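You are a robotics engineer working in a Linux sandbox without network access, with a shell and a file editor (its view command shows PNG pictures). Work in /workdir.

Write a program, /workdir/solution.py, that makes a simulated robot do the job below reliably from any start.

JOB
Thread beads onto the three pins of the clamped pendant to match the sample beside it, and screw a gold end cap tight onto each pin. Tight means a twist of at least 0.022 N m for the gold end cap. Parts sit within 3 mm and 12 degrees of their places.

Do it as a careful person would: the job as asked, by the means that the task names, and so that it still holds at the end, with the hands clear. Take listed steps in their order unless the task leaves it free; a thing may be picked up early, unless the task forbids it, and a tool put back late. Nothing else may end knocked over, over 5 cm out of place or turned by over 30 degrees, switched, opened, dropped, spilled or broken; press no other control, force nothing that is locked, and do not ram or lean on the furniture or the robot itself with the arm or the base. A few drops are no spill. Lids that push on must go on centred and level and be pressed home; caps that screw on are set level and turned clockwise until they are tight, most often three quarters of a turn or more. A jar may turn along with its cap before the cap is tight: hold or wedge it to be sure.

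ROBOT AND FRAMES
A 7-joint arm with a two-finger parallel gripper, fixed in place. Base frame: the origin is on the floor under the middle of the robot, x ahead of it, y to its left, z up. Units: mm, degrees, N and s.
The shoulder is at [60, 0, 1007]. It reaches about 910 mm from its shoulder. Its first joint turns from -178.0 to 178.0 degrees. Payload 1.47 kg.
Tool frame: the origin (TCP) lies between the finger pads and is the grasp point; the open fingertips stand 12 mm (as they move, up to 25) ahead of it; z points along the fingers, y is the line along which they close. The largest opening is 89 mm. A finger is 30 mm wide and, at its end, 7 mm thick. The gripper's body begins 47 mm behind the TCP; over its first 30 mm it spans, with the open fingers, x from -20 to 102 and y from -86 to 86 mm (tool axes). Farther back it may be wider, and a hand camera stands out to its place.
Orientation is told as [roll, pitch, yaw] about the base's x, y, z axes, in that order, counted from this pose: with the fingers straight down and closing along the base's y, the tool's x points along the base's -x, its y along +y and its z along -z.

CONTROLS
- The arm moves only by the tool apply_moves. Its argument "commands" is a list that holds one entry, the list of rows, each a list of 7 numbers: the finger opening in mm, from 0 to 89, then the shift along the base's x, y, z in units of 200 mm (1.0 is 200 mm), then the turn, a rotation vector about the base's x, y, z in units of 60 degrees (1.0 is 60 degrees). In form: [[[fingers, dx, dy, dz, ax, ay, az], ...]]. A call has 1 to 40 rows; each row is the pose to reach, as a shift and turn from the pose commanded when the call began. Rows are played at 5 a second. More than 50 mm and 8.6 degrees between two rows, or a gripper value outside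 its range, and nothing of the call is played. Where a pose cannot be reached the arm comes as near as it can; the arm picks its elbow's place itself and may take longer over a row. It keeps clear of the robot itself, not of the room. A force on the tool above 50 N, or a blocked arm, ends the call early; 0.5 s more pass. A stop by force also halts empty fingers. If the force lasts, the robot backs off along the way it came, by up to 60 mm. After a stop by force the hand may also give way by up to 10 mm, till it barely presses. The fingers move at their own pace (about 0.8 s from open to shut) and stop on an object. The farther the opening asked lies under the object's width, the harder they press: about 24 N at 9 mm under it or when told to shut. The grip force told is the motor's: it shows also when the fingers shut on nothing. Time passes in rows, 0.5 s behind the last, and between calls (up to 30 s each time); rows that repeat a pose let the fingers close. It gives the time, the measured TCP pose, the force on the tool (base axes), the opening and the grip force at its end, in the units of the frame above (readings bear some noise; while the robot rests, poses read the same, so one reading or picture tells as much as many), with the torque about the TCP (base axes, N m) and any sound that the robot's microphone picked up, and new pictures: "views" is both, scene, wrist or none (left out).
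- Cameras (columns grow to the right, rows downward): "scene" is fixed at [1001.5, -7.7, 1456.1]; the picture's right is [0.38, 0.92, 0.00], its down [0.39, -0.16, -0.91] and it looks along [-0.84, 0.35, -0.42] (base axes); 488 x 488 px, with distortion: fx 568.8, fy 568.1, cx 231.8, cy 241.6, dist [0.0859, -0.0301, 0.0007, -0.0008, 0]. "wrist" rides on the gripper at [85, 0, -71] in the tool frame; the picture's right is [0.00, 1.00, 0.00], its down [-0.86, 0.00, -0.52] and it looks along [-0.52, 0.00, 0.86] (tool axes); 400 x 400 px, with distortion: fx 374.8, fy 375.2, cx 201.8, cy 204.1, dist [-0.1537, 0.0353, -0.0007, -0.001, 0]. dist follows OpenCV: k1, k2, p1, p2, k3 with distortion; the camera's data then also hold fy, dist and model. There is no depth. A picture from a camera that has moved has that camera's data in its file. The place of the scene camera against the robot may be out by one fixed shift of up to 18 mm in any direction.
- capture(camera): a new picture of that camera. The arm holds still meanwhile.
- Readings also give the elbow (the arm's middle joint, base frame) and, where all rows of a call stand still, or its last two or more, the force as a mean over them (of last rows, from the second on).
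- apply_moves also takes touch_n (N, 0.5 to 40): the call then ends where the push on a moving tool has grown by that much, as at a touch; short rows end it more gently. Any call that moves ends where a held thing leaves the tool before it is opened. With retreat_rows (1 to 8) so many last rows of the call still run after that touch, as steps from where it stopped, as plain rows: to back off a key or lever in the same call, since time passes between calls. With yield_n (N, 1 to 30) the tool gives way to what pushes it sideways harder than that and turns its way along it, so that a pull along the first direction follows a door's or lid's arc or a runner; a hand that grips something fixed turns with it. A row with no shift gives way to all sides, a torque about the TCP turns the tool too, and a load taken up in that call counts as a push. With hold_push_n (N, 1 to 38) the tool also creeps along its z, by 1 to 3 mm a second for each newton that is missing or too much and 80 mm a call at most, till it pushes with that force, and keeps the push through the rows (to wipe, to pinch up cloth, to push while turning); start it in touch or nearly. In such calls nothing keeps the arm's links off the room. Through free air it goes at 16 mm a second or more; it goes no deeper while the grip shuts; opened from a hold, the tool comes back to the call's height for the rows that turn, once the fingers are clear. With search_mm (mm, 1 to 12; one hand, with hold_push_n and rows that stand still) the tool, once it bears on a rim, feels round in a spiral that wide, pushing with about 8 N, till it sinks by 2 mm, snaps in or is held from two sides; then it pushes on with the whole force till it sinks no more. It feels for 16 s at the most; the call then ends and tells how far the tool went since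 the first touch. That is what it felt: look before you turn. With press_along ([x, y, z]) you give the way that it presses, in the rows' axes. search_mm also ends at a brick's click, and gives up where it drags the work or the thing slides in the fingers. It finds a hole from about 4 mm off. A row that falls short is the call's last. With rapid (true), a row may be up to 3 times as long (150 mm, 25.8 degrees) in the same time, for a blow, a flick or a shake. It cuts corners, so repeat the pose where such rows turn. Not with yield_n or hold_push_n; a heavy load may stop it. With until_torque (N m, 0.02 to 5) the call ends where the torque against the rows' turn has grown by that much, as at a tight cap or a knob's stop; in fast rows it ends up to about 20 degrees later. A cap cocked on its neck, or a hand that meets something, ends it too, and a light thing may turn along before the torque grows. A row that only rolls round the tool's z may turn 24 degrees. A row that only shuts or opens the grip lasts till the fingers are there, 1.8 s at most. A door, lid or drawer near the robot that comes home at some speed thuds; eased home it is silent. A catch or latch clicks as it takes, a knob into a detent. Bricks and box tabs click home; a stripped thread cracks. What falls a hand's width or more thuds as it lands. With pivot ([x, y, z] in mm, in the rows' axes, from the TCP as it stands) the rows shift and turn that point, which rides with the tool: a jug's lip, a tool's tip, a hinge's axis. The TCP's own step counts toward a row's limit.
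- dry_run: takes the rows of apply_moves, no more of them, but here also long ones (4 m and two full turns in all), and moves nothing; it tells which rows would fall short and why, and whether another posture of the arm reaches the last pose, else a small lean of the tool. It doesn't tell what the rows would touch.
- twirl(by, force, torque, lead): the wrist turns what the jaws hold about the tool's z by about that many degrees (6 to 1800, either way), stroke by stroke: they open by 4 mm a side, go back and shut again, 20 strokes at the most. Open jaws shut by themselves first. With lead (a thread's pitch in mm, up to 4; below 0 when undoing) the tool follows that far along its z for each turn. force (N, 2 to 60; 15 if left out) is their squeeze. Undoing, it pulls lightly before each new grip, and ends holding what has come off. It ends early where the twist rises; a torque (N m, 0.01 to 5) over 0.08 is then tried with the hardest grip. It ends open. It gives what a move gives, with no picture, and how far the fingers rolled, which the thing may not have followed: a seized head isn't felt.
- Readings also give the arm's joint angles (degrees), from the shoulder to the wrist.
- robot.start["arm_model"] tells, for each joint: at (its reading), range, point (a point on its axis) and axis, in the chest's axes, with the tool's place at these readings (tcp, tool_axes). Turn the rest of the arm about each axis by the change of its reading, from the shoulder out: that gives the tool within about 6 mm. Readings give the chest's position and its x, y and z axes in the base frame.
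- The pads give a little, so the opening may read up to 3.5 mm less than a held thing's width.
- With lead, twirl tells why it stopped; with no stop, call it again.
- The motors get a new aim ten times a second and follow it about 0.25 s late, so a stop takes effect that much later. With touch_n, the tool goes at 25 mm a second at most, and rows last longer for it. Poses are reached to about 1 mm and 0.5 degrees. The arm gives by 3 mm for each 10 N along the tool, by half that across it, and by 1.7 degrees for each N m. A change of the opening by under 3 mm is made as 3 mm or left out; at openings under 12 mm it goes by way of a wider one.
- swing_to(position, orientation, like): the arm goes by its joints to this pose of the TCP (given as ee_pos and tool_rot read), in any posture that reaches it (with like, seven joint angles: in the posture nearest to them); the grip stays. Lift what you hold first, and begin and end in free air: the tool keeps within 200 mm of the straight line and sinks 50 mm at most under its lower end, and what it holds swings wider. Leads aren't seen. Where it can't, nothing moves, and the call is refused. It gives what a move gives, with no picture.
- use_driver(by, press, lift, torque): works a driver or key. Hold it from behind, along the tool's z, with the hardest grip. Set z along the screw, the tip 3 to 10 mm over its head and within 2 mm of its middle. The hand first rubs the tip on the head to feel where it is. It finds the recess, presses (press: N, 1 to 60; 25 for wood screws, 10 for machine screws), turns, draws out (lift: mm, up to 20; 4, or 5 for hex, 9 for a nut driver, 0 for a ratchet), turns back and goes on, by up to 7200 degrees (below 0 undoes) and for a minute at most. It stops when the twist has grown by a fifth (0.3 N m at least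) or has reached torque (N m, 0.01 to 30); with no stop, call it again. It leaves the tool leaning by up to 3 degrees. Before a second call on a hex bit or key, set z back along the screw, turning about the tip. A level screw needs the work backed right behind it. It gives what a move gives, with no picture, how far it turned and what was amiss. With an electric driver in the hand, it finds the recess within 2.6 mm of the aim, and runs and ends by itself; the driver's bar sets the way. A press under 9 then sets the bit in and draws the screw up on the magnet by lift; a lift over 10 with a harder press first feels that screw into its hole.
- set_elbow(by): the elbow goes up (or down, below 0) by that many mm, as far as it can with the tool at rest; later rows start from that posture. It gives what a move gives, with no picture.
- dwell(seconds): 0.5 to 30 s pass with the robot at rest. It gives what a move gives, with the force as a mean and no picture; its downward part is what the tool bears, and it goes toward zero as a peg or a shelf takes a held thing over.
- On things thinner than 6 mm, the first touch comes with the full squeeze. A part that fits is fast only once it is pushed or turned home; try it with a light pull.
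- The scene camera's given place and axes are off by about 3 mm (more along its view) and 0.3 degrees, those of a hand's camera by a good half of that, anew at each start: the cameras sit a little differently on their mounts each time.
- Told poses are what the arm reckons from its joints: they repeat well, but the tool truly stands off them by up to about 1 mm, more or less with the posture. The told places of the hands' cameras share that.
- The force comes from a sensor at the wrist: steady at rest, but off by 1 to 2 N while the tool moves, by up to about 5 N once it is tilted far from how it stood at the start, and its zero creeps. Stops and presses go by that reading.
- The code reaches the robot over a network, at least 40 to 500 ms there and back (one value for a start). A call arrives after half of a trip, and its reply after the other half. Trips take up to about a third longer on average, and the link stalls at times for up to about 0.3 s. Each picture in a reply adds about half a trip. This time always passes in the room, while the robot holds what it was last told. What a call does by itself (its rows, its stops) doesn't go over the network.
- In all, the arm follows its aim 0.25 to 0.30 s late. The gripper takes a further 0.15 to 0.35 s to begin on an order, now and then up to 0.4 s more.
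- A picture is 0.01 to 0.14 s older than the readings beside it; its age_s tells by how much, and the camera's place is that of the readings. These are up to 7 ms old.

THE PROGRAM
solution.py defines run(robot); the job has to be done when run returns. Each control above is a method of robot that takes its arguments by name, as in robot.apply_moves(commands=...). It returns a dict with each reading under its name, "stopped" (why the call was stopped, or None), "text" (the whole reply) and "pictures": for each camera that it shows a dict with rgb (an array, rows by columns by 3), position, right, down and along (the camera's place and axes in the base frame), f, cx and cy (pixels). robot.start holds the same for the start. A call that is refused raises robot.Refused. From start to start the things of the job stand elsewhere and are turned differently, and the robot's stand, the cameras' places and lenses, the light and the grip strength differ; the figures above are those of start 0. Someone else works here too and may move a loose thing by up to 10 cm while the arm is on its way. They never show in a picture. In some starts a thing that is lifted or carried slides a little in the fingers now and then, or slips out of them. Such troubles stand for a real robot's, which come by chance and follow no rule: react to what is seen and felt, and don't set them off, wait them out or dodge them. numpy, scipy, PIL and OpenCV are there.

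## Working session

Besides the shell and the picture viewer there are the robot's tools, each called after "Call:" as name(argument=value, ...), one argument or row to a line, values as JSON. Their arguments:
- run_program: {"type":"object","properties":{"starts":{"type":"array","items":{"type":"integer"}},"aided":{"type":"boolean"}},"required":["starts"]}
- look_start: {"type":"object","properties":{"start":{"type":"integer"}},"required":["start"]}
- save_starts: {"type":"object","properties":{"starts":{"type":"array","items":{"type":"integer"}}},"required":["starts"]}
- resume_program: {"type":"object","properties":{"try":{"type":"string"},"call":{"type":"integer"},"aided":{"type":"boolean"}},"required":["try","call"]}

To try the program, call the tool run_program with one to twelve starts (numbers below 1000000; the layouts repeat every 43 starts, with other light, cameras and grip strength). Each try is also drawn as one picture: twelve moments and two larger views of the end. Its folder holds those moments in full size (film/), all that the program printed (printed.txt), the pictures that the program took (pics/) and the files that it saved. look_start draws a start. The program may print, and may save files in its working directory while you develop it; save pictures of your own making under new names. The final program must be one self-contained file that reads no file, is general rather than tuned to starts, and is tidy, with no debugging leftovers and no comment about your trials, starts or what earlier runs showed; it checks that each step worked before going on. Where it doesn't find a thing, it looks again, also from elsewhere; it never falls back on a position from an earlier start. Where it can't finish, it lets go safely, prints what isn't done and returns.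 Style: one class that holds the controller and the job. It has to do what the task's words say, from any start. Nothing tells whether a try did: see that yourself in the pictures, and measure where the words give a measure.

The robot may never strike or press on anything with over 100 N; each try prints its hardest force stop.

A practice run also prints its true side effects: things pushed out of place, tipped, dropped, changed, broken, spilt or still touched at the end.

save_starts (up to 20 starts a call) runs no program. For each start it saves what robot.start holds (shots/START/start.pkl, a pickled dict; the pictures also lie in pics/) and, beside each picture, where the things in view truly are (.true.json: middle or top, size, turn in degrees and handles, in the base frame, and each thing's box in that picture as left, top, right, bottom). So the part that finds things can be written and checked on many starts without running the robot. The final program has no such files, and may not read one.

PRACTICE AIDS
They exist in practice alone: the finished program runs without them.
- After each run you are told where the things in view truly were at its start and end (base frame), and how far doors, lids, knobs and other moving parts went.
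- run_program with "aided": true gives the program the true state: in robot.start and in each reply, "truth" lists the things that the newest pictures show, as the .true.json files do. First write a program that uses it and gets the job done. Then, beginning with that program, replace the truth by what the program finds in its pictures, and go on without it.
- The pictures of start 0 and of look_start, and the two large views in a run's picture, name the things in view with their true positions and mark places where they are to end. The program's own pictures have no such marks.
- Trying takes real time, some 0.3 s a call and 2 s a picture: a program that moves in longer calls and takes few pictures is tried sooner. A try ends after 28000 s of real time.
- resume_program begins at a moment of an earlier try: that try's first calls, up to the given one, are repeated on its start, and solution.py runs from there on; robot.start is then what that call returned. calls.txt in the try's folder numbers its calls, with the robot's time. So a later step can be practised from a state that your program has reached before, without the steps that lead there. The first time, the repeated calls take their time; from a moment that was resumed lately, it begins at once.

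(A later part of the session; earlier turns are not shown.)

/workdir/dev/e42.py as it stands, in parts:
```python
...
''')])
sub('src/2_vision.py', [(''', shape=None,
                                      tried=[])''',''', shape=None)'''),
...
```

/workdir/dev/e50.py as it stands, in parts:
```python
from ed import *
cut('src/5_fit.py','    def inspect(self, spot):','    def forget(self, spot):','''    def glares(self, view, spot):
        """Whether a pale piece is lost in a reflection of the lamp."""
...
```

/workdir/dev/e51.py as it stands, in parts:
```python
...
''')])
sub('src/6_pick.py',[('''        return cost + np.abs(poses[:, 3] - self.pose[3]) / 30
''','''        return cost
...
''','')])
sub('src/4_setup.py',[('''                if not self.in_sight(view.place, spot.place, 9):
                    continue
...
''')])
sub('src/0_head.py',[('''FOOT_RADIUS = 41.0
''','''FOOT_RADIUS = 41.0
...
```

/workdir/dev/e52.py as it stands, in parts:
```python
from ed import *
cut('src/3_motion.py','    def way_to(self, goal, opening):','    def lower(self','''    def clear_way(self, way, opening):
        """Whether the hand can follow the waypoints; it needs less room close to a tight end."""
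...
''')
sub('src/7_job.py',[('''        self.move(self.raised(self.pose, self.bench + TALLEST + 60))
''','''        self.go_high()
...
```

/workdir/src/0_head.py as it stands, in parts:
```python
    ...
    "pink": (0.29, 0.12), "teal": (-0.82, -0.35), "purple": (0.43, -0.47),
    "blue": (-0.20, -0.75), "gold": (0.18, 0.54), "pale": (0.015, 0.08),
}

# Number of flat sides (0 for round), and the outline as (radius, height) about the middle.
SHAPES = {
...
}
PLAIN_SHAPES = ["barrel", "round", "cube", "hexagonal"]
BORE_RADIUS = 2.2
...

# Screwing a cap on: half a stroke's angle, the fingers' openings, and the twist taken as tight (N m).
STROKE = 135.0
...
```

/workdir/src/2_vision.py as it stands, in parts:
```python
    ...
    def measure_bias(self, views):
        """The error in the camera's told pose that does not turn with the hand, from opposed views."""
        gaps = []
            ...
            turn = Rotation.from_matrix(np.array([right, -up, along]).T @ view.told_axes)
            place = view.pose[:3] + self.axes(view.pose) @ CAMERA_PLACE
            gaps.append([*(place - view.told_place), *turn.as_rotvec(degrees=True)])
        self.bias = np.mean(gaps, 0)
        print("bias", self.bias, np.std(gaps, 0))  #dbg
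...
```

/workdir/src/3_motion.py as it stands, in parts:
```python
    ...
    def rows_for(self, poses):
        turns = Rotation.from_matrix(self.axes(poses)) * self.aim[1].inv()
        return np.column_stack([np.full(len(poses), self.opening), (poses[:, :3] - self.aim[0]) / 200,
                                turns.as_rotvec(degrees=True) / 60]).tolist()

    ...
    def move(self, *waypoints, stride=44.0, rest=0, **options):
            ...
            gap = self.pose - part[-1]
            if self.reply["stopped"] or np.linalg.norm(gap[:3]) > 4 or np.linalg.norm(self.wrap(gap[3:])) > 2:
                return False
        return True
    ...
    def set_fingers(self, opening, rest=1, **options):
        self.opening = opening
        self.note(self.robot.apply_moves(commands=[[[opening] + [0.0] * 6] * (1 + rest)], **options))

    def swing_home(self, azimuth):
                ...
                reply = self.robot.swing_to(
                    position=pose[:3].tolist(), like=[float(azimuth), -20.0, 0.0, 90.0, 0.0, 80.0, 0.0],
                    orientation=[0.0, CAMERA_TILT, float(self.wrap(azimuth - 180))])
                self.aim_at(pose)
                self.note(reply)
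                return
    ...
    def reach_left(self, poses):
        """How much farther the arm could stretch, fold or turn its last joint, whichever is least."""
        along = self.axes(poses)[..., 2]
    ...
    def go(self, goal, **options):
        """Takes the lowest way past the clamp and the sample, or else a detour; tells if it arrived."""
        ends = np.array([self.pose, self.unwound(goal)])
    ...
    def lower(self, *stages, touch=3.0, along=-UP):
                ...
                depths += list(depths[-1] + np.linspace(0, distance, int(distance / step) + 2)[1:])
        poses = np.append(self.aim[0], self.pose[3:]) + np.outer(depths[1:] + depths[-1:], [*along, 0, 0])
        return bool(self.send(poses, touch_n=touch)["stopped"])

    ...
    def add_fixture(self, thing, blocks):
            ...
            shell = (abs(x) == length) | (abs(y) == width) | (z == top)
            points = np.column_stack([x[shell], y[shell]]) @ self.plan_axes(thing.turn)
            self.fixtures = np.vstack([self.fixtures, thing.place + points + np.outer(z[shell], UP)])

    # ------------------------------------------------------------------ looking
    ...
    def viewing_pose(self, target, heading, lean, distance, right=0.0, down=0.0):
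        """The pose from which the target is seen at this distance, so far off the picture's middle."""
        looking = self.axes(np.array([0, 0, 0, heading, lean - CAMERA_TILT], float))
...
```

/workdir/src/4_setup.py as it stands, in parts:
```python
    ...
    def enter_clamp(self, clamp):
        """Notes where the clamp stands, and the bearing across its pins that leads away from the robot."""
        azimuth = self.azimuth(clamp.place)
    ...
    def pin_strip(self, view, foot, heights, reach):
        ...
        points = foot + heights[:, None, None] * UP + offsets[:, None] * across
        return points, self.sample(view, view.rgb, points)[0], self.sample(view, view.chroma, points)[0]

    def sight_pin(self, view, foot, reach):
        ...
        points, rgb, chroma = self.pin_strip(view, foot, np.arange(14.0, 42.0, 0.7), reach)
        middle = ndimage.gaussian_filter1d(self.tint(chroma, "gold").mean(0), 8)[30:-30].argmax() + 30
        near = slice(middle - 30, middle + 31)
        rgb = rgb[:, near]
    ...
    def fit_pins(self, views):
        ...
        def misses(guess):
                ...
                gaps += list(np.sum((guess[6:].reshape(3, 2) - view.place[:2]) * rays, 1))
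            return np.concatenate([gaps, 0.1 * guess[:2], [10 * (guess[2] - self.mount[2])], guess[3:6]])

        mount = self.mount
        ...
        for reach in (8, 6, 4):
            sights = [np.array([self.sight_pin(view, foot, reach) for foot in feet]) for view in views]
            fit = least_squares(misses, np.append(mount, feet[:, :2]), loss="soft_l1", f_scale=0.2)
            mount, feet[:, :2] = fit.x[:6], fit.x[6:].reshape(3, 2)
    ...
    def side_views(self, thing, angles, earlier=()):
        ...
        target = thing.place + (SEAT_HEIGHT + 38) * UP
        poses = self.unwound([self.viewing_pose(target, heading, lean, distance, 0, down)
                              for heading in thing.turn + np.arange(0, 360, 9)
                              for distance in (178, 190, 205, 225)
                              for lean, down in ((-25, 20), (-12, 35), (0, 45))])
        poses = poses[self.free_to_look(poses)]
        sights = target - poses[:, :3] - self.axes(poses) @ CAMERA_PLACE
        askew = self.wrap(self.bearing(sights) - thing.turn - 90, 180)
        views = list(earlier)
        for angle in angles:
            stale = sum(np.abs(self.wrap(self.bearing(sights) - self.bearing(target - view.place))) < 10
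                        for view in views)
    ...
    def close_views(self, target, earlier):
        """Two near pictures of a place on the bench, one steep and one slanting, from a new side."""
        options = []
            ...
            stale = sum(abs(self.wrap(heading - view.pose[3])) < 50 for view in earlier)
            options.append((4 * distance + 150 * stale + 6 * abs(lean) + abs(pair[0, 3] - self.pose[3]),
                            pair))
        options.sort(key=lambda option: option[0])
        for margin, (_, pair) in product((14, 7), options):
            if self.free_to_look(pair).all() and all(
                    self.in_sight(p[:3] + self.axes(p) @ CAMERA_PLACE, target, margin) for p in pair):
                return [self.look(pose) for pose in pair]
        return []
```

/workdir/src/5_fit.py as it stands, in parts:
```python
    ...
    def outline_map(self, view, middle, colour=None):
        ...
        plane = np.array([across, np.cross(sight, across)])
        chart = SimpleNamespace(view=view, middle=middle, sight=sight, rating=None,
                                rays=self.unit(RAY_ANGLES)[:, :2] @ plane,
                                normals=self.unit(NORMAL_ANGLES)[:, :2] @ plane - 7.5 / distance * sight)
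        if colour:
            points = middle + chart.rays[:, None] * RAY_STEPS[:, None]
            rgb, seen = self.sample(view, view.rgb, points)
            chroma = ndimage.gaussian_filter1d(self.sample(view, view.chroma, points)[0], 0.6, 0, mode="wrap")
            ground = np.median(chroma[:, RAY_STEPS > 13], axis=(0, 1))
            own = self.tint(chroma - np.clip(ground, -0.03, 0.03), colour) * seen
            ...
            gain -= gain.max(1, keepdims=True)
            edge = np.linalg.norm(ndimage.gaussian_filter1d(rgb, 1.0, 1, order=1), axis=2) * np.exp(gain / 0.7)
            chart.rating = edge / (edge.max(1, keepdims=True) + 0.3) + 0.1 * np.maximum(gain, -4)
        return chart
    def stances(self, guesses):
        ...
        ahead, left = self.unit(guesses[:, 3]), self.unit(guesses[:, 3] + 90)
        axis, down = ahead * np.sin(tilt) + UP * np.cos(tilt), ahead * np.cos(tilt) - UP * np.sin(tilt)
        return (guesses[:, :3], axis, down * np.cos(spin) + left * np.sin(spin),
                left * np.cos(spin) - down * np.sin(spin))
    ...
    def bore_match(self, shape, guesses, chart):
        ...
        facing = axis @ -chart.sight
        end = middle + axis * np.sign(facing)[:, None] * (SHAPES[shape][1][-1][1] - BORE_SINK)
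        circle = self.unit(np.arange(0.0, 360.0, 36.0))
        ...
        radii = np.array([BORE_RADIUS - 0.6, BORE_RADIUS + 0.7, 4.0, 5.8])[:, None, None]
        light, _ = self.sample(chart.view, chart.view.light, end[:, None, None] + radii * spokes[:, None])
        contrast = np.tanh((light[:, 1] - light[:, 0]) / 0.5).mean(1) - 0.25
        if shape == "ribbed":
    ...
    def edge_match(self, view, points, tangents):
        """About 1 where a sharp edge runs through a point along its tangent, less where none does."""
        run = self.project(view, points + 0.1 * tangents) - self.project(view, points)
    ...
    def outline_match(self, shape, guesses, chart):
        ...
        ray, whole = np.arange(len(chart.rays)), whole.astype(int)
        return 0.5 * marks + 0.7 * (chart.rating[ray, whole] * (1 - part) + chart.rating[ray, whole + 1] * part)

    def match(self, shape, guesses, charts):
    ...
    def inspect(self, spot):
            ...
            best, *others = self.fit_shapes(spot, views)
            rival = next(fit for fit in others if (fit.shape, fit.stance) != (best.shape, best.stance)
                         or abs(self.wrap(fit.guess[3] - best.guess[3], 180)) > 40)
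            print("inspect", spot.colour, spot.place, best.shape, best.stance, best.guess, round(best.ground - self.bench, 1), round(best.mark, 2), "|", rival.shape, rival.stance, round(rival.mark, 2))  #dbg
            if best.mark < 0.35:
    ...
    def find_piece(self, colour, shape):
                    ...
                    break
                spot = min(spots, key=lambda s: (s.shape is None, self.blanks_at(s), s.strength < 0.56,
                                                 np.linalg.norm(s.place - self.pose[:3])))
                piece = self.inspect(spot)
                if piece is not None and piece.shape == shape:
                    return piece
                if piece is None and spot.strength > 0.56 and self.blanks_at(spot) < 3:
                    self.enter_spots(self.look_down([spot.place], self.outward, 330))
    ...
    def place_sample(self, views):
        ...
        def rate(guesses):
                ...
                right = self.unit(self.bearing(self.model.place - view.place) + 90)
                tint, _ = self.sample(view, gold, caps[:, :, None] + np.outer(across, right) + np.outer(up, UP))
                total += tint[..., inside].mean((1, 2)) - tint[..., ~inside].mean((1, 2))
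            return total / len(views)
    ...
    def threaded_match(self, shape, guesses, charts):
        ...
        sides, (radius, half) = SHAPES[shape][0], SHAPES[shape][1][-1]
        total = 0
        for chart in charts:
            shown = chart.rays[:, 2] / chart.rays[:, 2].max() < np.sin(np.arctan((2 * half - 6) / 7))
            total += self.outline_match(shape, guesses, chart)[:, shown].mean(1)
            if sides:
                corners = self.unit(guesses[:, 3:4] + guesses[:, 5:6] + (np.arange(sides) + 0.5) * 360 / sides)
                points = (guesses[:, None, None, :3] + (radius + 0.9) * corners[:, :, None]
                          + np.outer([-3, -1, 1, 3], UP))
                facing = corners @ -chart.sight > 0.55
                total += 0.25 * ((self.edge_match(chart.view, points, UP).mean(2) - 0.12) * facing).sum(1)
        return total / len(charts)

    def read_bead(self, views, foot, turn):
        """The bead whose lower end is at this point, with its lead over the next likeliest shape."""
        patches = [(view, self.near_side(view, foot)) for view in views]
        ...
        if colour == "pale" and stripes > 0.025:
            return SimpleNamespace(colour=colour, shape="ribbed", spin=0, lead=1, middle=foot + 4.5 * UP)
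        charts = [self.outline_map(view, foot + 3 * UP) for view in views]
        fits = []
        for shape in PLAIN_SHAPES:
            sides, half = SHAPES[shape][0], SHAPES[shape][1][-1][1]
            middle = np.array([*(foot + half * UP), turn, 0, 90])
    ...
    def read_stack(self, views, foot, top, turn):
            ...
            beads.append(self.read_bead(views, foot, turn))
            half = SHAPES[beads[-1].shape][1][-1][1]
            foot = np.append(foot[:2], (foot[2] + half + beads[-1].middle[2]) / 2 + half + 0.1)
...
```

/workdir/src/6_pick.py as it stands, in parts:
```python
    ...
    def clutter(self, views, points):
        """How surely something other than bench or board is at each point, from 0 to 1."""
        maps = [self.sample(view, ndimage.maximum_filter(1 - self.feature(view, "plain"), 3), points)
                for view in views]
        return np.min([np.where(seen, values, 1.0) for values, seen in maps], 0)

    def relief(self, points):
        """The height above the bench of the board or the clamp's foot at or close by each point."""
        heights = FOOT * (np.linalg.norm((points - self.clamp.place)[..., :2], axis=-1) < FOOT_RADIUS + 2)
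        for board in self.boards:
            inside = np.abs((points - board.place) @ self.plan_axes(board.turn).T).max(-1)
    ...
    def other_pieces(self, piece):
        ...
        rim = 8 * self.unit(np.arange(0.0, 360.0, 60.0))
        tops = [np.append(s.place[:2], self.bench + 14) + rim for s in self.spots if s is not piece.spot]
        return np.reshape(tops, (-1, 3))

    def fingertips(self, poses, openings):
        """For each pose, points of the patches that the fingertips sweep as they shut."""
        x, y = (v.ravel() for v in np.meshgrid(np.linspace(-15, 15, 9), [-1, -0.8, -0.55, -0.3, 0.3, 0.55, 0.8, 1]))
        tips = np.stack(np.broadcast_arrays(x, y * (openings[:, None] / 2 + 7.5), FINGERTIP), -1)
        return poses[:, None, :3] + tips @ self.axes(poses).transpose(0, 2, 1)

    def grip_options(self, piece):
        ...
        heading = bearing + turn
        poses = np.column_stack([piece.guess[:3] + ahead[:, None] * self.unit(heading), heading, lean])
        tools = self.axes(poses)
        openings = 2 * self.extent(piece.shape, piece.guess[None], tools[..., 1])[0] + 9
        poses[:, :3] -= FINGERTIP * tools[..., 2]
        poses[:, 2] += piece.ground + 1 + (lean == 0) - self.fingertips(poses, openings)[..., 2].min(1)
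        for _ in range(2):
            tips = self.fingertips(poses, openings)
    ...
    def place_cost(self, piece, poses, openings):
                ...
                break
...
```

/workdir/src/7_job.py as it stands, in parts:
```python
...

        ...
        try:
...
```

```bash
cd /workdir && rm -rf src_027 && cp -r src src_027 && cd dev && python - <<'E'
from ed import *
sub('src/0_head.py',[
("# Screwing a cap on: half a stroke's angle, the fingers' openings, and the twist taken as tight (N m).",
 "# Screwing a cap on: half a stroke's angle, the fingers' openings, and the firm twist (N m)."),
])
sub('src/2_vision.py',[
("The error in the camera's told pose that does not turn with the hand, from opposed views.",
 "From opposed views, the error in the camera's pose that does not turn with the hand."),
])
sub('src/3_motion.py',[
('''        turns = Rotation.from_matrix(self.axes(poses)) * self.aim[1].inv()
        return np.column_stack([np.full(len(poses), self.opening), (poses[:, :3] - self.aim[0]) / 200,
''','''        shifts = poses[:, :3] - self.aim[0]
        turns = Rotation.from_matrix(self.axes(poses)) * self.aim[1].inv()
        return np.column_stack([np.full(len(poses), self.opening), shifts / 200,
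'''),
('''            if self.reply["stopped"] or np.linalg.norm(gap[:3]) > 4 or np.linalg.norm(self.wrap(gap[3:])) > 2:
''','''            short = np.linalg.norm(gap[:3]) > 4 or np.linalg.norm(self.wrap(gap[3:])) > 2
            if short or self.reply["stopped"]:
'''),
('''        self.note(self.robot.apply_moves(commands=[[[opening] + [0.0] * 6] * (1 + rest)], **options))
''','''        rows = [[opening] + [0.0] * 6] * (1 + rest)
        self.note(self.robot.apply_moves(commands=[rows], **options))
'''),
('''                    position=pose[:3].tolist(), like=[float(azimuth), -20.0, 0.0, 90.0, 0.0, 80.0, 0.0],
                    orientation=[0.0, CAMERA_TILT, float(self.wrap(azimuth - 180))])
''','''                    position=pose[:3].tolist(),
                    orientation=[0.0, CAMERA_TILT, float(self.wrap(azimuth - 180))],
                    like=[float(azimuth), -20.0, 0.0, 90.0, 0.0, 80.0, 0.0])
'''),
("How much farther the arm could stretch, fold or turn its last joint, whichever is least.",
 "The least of how much farther the arm could stretch, fold or turn its last joint."),
("Takes the lowest way past the clamp and the sample, or else a detour; tells if it arrived.",
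 "Takes the lowest way past the clamp and the sample, or a detour; tells if it arrived."),
('''        poses = np.append(self.aim[0], self.pose[3:]) + np.outer(depths[1:] + depths[-1:], [*along, 0, 0])
''','''        start = np.append(self.aim[0], self.pose[3:])
        poses = start + np.outer(depths[1:] + depths[-1:], [*along, 0, 0])
'''),
('''            points = np.column_stack([x[shell], y[shell]]) @ self.plan_axes(thing.turn)
            self.fixtures = np.vstack([self.fixtures, thing.place + points + np.outer(z[shell], UP)])
''','''            points = np.stack([x, y, z], -1)[shell] @ np.vstack([self.plan_axes(thing.turn), UP])
            self.fixtures = np.vstack([self.fixtures, thing.place + points])
'''),
("The pose from which the target is seen at this distance, so far off the picture's middle.",
 "The pose that shows the target at this distance, so far off the picture's middle."),
])
sub('src/4_setup.py',[
("Notes where the clamp stands, and the bearing across its pins that leads away from the robot.",
 "Notes where the clamp stands, and the bearing across its pins, away from the robot."),
('''        return points, self.sample(view, view.rgb, points)[0], self.sample(view, view.chroma, points)[0]
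''','''        rgb, chroma = (self.sample(view, image, points)[0] for image in (view.rgb, view.chroma))
        return points, rgb, chroma
'''),
('''        middle = ndimage.gaussian_filter1d(self.tint(chroma, "gold").mean(0), 8)[30:-30].argmax() + 30
''','''        gold = ndimage.gaussian_filter1d(self.tint(chroma, "gold").mean(0), 8)
        middle = gold[30:-30].argmax() + 30
'''),
('''            return np.concatenate([gaps, 0.1 * guess[:2], [10 * (guess[2] - self.mount[2])], guess[3:6]])
''','''            return [*gaps, *(0.1 * guess[:2]), 10 * (guess[2] - self.mount[2]), *guess[3:6]]
'''),
('''            sights = [np.array([self.sight_pin(view, foot, reach) for foot in feet]) for view in views]
''','''            sights = np.array([[self.sight_pin(v, foot, reach) for foot in feet] for v in views])
'''),
('''        askew = self.wrap(self.bearing(sights) - thing.turn - 90, 180)
''','''        bearings = self.bearing(sights)
        askew = self.wrap(bearings - thing.turn - 90, 180)
'''),
('self.wrap(self.bearing(sights) - self.bearing(target - view.place))','self.wrap(bearings - self.bearing(target - view.place))'),
("Two near pictures of a place on the bench, one steep and one slanting, from a new side.",
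 "Two near pictures of a place on the bench, steep and slanting, from a new side."),
('''            options.append((4 * distance + 150 * stale + 6 * abs(lean) + abs(pair[0, 3] - self.pose[3]),
                            pair))
''','''            cost = 4 * distance + 150 * stale + 6 * abs(lean) + abs(pair[0, 3] - self.pose[3])
            options.append((cost, pair))
'''),
('''            if self.free_to_look(pair).all() and all(
                    self.in_sight(p[:3] + self.axes(p) @ CAMERA_PLACE, target, margin) for p in pair):
''','''            if self.free_to_look(pair).all() and all(
                    self.in_sight(camera, target, margin) for camera in self.cameras(pair)):
'''),
('''        sights = target - poses[:, :3] - self.axes(poses) @ CAMERA_PLACE
''','''        sights = target - self.cameras(poses)
'''),
])
sub('src/1_geom.py',[
('''                         ahead * np.sin(lean) - UP * np.cos(lean)], -1)
''','''                         ahead * np.sin(lean) - UP * np.cos(lean)], -1)

    def cameras(self, poses):
        return poses[..., :3] + self.axes(poses) @ CAMERA_PLACE
''')])
sub('src/2_vision.py',[
('''            place = view.pose[:3] + self.axes(view.pose) @ CAMERA_PLACE
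            gaps.append([*(place - view.told_place), *turn.as_rotvec(degrees=True)])
''','''            shift = self.cameras(view.pose) - view.told_place
            gaps.append([*shift, *turn.as_rotvec(degrees=True)])
''')])
sub('src/5_fit.py',[
('''        chart = SimpleNamespace(view=view, middle=middle, sight=sight, rating=None,
                                rays=self.unit(RAY_ANGLES)[:, :2] @ plane,
                                normals=self.unit(NORMAL_ANGLES)[:, :2] @ plane - 7.5 / distance * sight)
''','''        chart = SimpleNamespace(
            view=view, middle=middle, sight=sight, rating=None,
            rays=self.unit(RAY_ANGLES)[:, :2] @ plane,
            normals=self.unit(NORMAL_ANGLES)[:, :2] @ plane - 7.5 / distance * sight)
'''),
('''            chroma = ndimage.gaussian_filter1d(self.sample(view, view.chroma, points)[0], 0.6, 0, mode="wrap")
''','''            chroma, _ = self.sample(view, view.chroma, points)
            chroma = ndimage.gaussian_filter1d(chroma, 0.6, 0, mode="wrap")
'''),
('''            edge = np.linalg.norm(ndimage.gaussian_filter1d(rgb, 1.0, 1, order=1), axis=2) * np.exp(gain / 0.7)
''','''            slope = np.linalg.norm(ndimage.gaussian_filter1d(rgb, 1.0, 1, order=1), axis=2)
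            edge = slope * np.exp(gain / 0.7)
'''),
('''        axis, down = ahead * np.sin(tilt) + UP * np.cos(tilt), ahead * np.cos(tilt) - UP * np.sin(tilt)
''','''        axis = ahead * np.sin(tilt) + UP * np.cos(tilt)
        down = ahead * np.cos(tilt) - UP * np.sin(tilt)
'''),
('''        light, _ = self.sample(chart.view, chart.view.light, end[:, None, None] + radii * spokes[:, None])
''','''        rings = end[:, None, None] + radii * spokes[:, None]
        light, _ = self.sample(chart.view, chart.view.light, rings)
'''),
("About 1 where a sharp edge runs through a point along its tangent, less where none does.",
 "About 1 where a sharp edge runs through a point along its tangent, else less."),
('''        return 0.5 * marks + 0.7 * (chart.rating[ray, whole] * (1 - part) + chart.rating[ray, whole + 1] * part)
''','''        rating = chart.rating[ray, whole] * (1 - part) + chart.rating[ray, whole + 1] * part
        return 0.5 * marks + 0.7 * rating
'''),
('''            rival = next(fit for fit in others if (fit.shape, fit.stance) != (best.shape, best.stance)
                         or abs''','''            rival = next(fit for fit in others
                         if (fit.shape, fit.stance) != (best.shape, best.stance)
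                         or abs'''),
('''                spot = min(spots, key=lambda s: (s.shape is None, self.blanks_at(s), s.strength < 0.56,
                                                 np.linalg.norm(s.place - self.pose[:3])))
''','''                spot = min(spots, key=lambda s: (
                    s.shape is None, self.blanks_at(s), s.strength < SURE_SPOT,
                    np.linalg.norm(s.place - self.pose[:3])))
'''),
('spot.strength > 0.56 and','spot.strength > SURE_SPOT and'),
('''                tint, _ = self.sample(view, gold, caps[:, :, None] + np.outer(across, right) + np.outer(up, UP))
''','''                patch = np.outer(across, right) + np.outer(up, UP)
                tint, _ = self.sample(view, gold, caps[:, :, None] + patch)
'''),
('''        total = 0
        for chart in charts:
            shown = chart.rays[:, 2] / chart.rays[:, 2].max() < np.sin(np.arctan((2 * half - 6) / 7))
''','''        total, highest = 0, np.sin(np.arctan((2 * half - 6) / 7))
        for chart in charts:
            shown = chart.rays[:, 2] / chart.rays[:, 2].max() < highest
'''),
('''                corners = self.unit(guesses[:, 3:4] + guesses[:, 5:6] + (np.arange(sides) + 0.5) * 360 / sides)
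''','''                spins = guesses[:, 3:4] + guesses[:, 5:6]
                corners = self.unit(spins + (np.arange(sides) + 0.5) * 360 / sides)
'''),
('''                facing = corners @ -chart.sight > 0.55
                total += 0.25 * ((self.edge_match(chart.view, points, UP).mean(2) - 0.12) * facing).sum(1)
''','''                edges = self.edge_match(chart.view, points, UP).mean(2) - 0.12
                total += 0.25 * np.sum(edges * (corners @ -chart.sight > 0.55), 1)
'''),
("The bead whose lower end is at this point, with its lead over the next likeliest shape.",
 "The bead whose lower end is at this point, with its lead over the next best shape."),
('''shape="ribbed", spin=0, lead=1, middle=foot + 4.5 * UP)
''','''shape="ribbed", spin=0, lead=1,
                                   middle=foot + HALF_LENGTH["ribbed"] * UP)
'''),
("(SHAPES[shape][1][-1][1] - BORE_SINK)","(HALF_LENGTH[shape] - BORE_SINK)"),
("sides, half = SHAPES[shape][0], SHAPES[shape][1][-1][1]","sides, half = SHAPES[shape][0], HALF_LENGTH[shape]"),
("half = SHAPES[beads[-1].shape][1][-1][1]","half = HALF_LENGTH[beads[-1].shape]"),
])
sub('src/0_head.py',[
('PLAIN_SHAPES = [','HALF_LENGTH = {shape: outline[-1][1] for shape, (_, outline) in SHAPES.items()}\nPLAIN_SHAPES = ['),
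('''"pale": (0.015, 0.08),
}
''','''"pale": (0.015, 0.08),
}
SURE_SPOT = 0.56
'''),
])
sub('src/6_pick.py',[
('''        maps = [self.sample(view, ndimage.maximum_filter(1 - self.feature(view, "plain"), 3), points)
                for view in views]
''','''        maps = [self.sample(v, ndimage.maximum_filter(1 - self.feature(v, "plain"), 3), points)
                for v in views]
'''),
('''        heights = FOOT * (np.linalg.norm((points - self.clamp.place)[..., :2], axis=-1) < FOOT_RADIUS + 2)
''','''        radii = np.linalg.norm((points - self.clamp.place)[..., :2], axis=-1)
        heights = FOOT * (radii < FOOT_RADIUS + 2)
'''),
('''        tops = [np.append(s.place[:2], self.bench + 14) + rim for s in self.spots if s is not piece.spot]
''','''        tops = [np.append(spot.place[:2], self.bench + 14) + rim
                for spot in self.spots if spot is not piece.spot]
'''),
('''        x, y = (v.ravel() for v in np.meshgrid(np.linspace(-15, 15, 9), [-1, -0.8, -0.55, -0.3, 0.3, 0.55, 0.8, 1]))
''','''        x, y = (v.ravel() for v in np.meshgrid(np.linspace(-15, 15, 9),
                                               [-1, -0.8, -0.55, -0.3, 0.3, 0.55, 0.8, 1]))
'''),
('''        poses = np.column_stack([piece.guess[:3] + ahead[:, None] * self.unit(heading), heading, lean])
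''','''        places = piece.guess[:3] + ahead[:, None] * self.unit(heading)
        poses = np.column_stack([places, heading, lean])
'''),
('''        poses[:, 2] += piece.ground + 1 + (lean == 0) - self.fingertips(poses, openings)[..., 2].min(1)
''','''        floor = piece.ground + np.where(lean == 0, 2, 1)
        poses[:, 2] += floor - self.fingertips(poses, openings)[..., 2].min(1)
'''),
("What speaks against each grip in its surroundings: reach, clutter and earlier failures.",
 "What speaks against each grip where it is: reach, clutter and earlier failures."),
('''        around = cameras[:, None] * [1, 1, 0] + self.bench * UP + 20 * self.unit(np.arange(0, 360, 45))
        under_camera = self.clutter(self.overview, around).max(1)
''','''        ring = self.bench * UP + 20 * self.unit(np.arange(0, 360, 45))
        under_camera = self.clutter(self.overview, cameras[:, None] * [1, 1, 0] + ring).max(1)
'''),
('''        upright = self.wrap(np.degrees(np.arctan2(bore[:, 0], -bore[:, 2])) - 15, 360 if cap else 180) + 15
''','''        slant = np.degrees(np.arctan2(bore[:, 0], -bore[:, 2]))
        upright = self.wrap(slant - 15, 360 if cap else 180) + 15
'''),
("The cheapest grip that has room, with the way in to it; the hand is to end at this heading.",
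 "The cheapest grip that has room, with its way in; the hand is to end at this heading."),
('''            room = self.clearance(self.withdrawn(grip.pose, np.arange(0, 130, 12)), grip.opening, near).min()
''','''            way_in = self.withdrawn(grip.pose, np.arange(0, 130, 12))
            room = self.clearance(way_in, grip.opening, near).min()
'''),
('''                sides = {side: self.sweep_room(grip, side, np.vstack([near, others])) for side in (-1, 1)}
''','''                sides = {side: self.sweep_room(grip, side, np.vstack([near, others]))
                         for side in (-1, 1)}
'''),
('''        if self.lower(((grip.pose[:3] - self.pose[:3]) @ along - 6, 4), (6, 2), touch=4, along=along):
''','''        depth = (grip.pose[:3] - self.pose[:3]) @ along
        if self.lower((depth - 6, 4), (6, 2), touch=4, along=along):
'''),
("The hand's pose over a flat, empty and handy place near by, to set the held piece down.",
 "The hand's pose for setting the held piece down on a flat, empty place near by."),
('''            poses = self.unwound([
                self.holding_pose(place + 7 * UP, grip.local, self.azimuth(place) + turn, grip.set_lean)
                for turn in (0, 30, -30, 60, -60, 90, -90)])
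''','''            poses = self.unwound([
                self.holding_pose(place + 7 * UP, grip.local, heading, grip.set_lean)
                for heading in self.azimuth(place) + np.arange(-90, 91, 30)])
'''),
('''            self.spots.append(SimpleNamespace(place=place, colour=grip.piece.spot.colour, strength=1.0,
                                              shape=grip.piece.shape))
''','''            self.spots.append(SimpleNamespace(place=place, colour=grip.piece.spot.colour,
                                              strength=1.0, shape=grip.piece.shape))
'''),
])
sub('src/7_job.py',[
('''            over = self.holding_pose(place, grip.local, heading)
            if grip.direct and self.travel(self.shifted(20 * UP, over)) and self.move(over, stride=25, rest=1):
                return
            if grip.direct and np.linalg.norm(self.pose[:2] - over[:2]) < 10 and not self.holds():
                return
''','''            if grip.direct:
                over = self.holding_pose(place, grip.local, heading)
                if self.travel(self.shifted(20 * UP, over)) and self.move(over, stride=25, rest=1):
                    return
                # A piece that left the fingers just over the pin may have fallen onto it.
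                if np.linalg.norm(self.pose[:2] - over[:2]) < 10 and not self.holds():
                    return
'''),
('''        self.travel(self.holding_pose(pin.tip + 18 * UP, [0, 0, FINGERTIP], self.outward + pin.side))
''','''        self.travel(np.append(pin.tip + (FINGERTIP + 18) * UP, [self.outward + pin.side, 0]))
'''),
("Rolls the hand about the upright through a point in tool axes; tells how far clockwise.",
 "Rolls the hand about a point given in tool axes; tells how far it went clockwise."),
("Sets the held cap on the pin and gives it a first turn; tells whether it stays at a pull.",
 "Sets the held cap on the pin and gives it a first turn; tells if it stays at a pull."),
('''                self.regrip_cap(pin, self.pose[3] + (45 if self.pose[3] < azimuth else -45), squeeze)
''','''                back = 45 if self.pose[3] < azimuth else -45
                self.regrip_cap(pin, self.pose[3] + back, squeeze)
'''),
('''                print(f"Pin {number}: {pin.beads} beads on, cap {'' if pin.capped else 'not '}tight.")
''','''                cap = "tight" if pin.capped else "not done"
                print(f"Pin {number}: {pin.beads} beads on, end cap {cap}.")
'''),
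("(SHAPES[shape][1][-1][1] + 5)","(HALF_LENGTH[shape] + 5)"),
("SHAPES[self.grip.piece.shape][1][-1][1]","HALF_LENGTH[self.grip.piece.shape]"),
("2 * SHAPES[bead.shape][1][-1][1] + 0.2","2 * HALF_LENGTH[bead.shape] + 0.2"),
])
E
cd ..; awk 'length>100 && !/#dbg/{print FILENAME":"FNR":"$0}' src/*.py; grep -n "\[1\]\[-1\]" src/*.py | grep -v dbg; dev/build.sh final; dev/build.sh r2.py
```

```text
src/5_fit.py:264:        sides, (radius, half) = SHAPES[shape][0], SHAPES[shape][1][-1]
1535 solution.py
1623 solution.py
```

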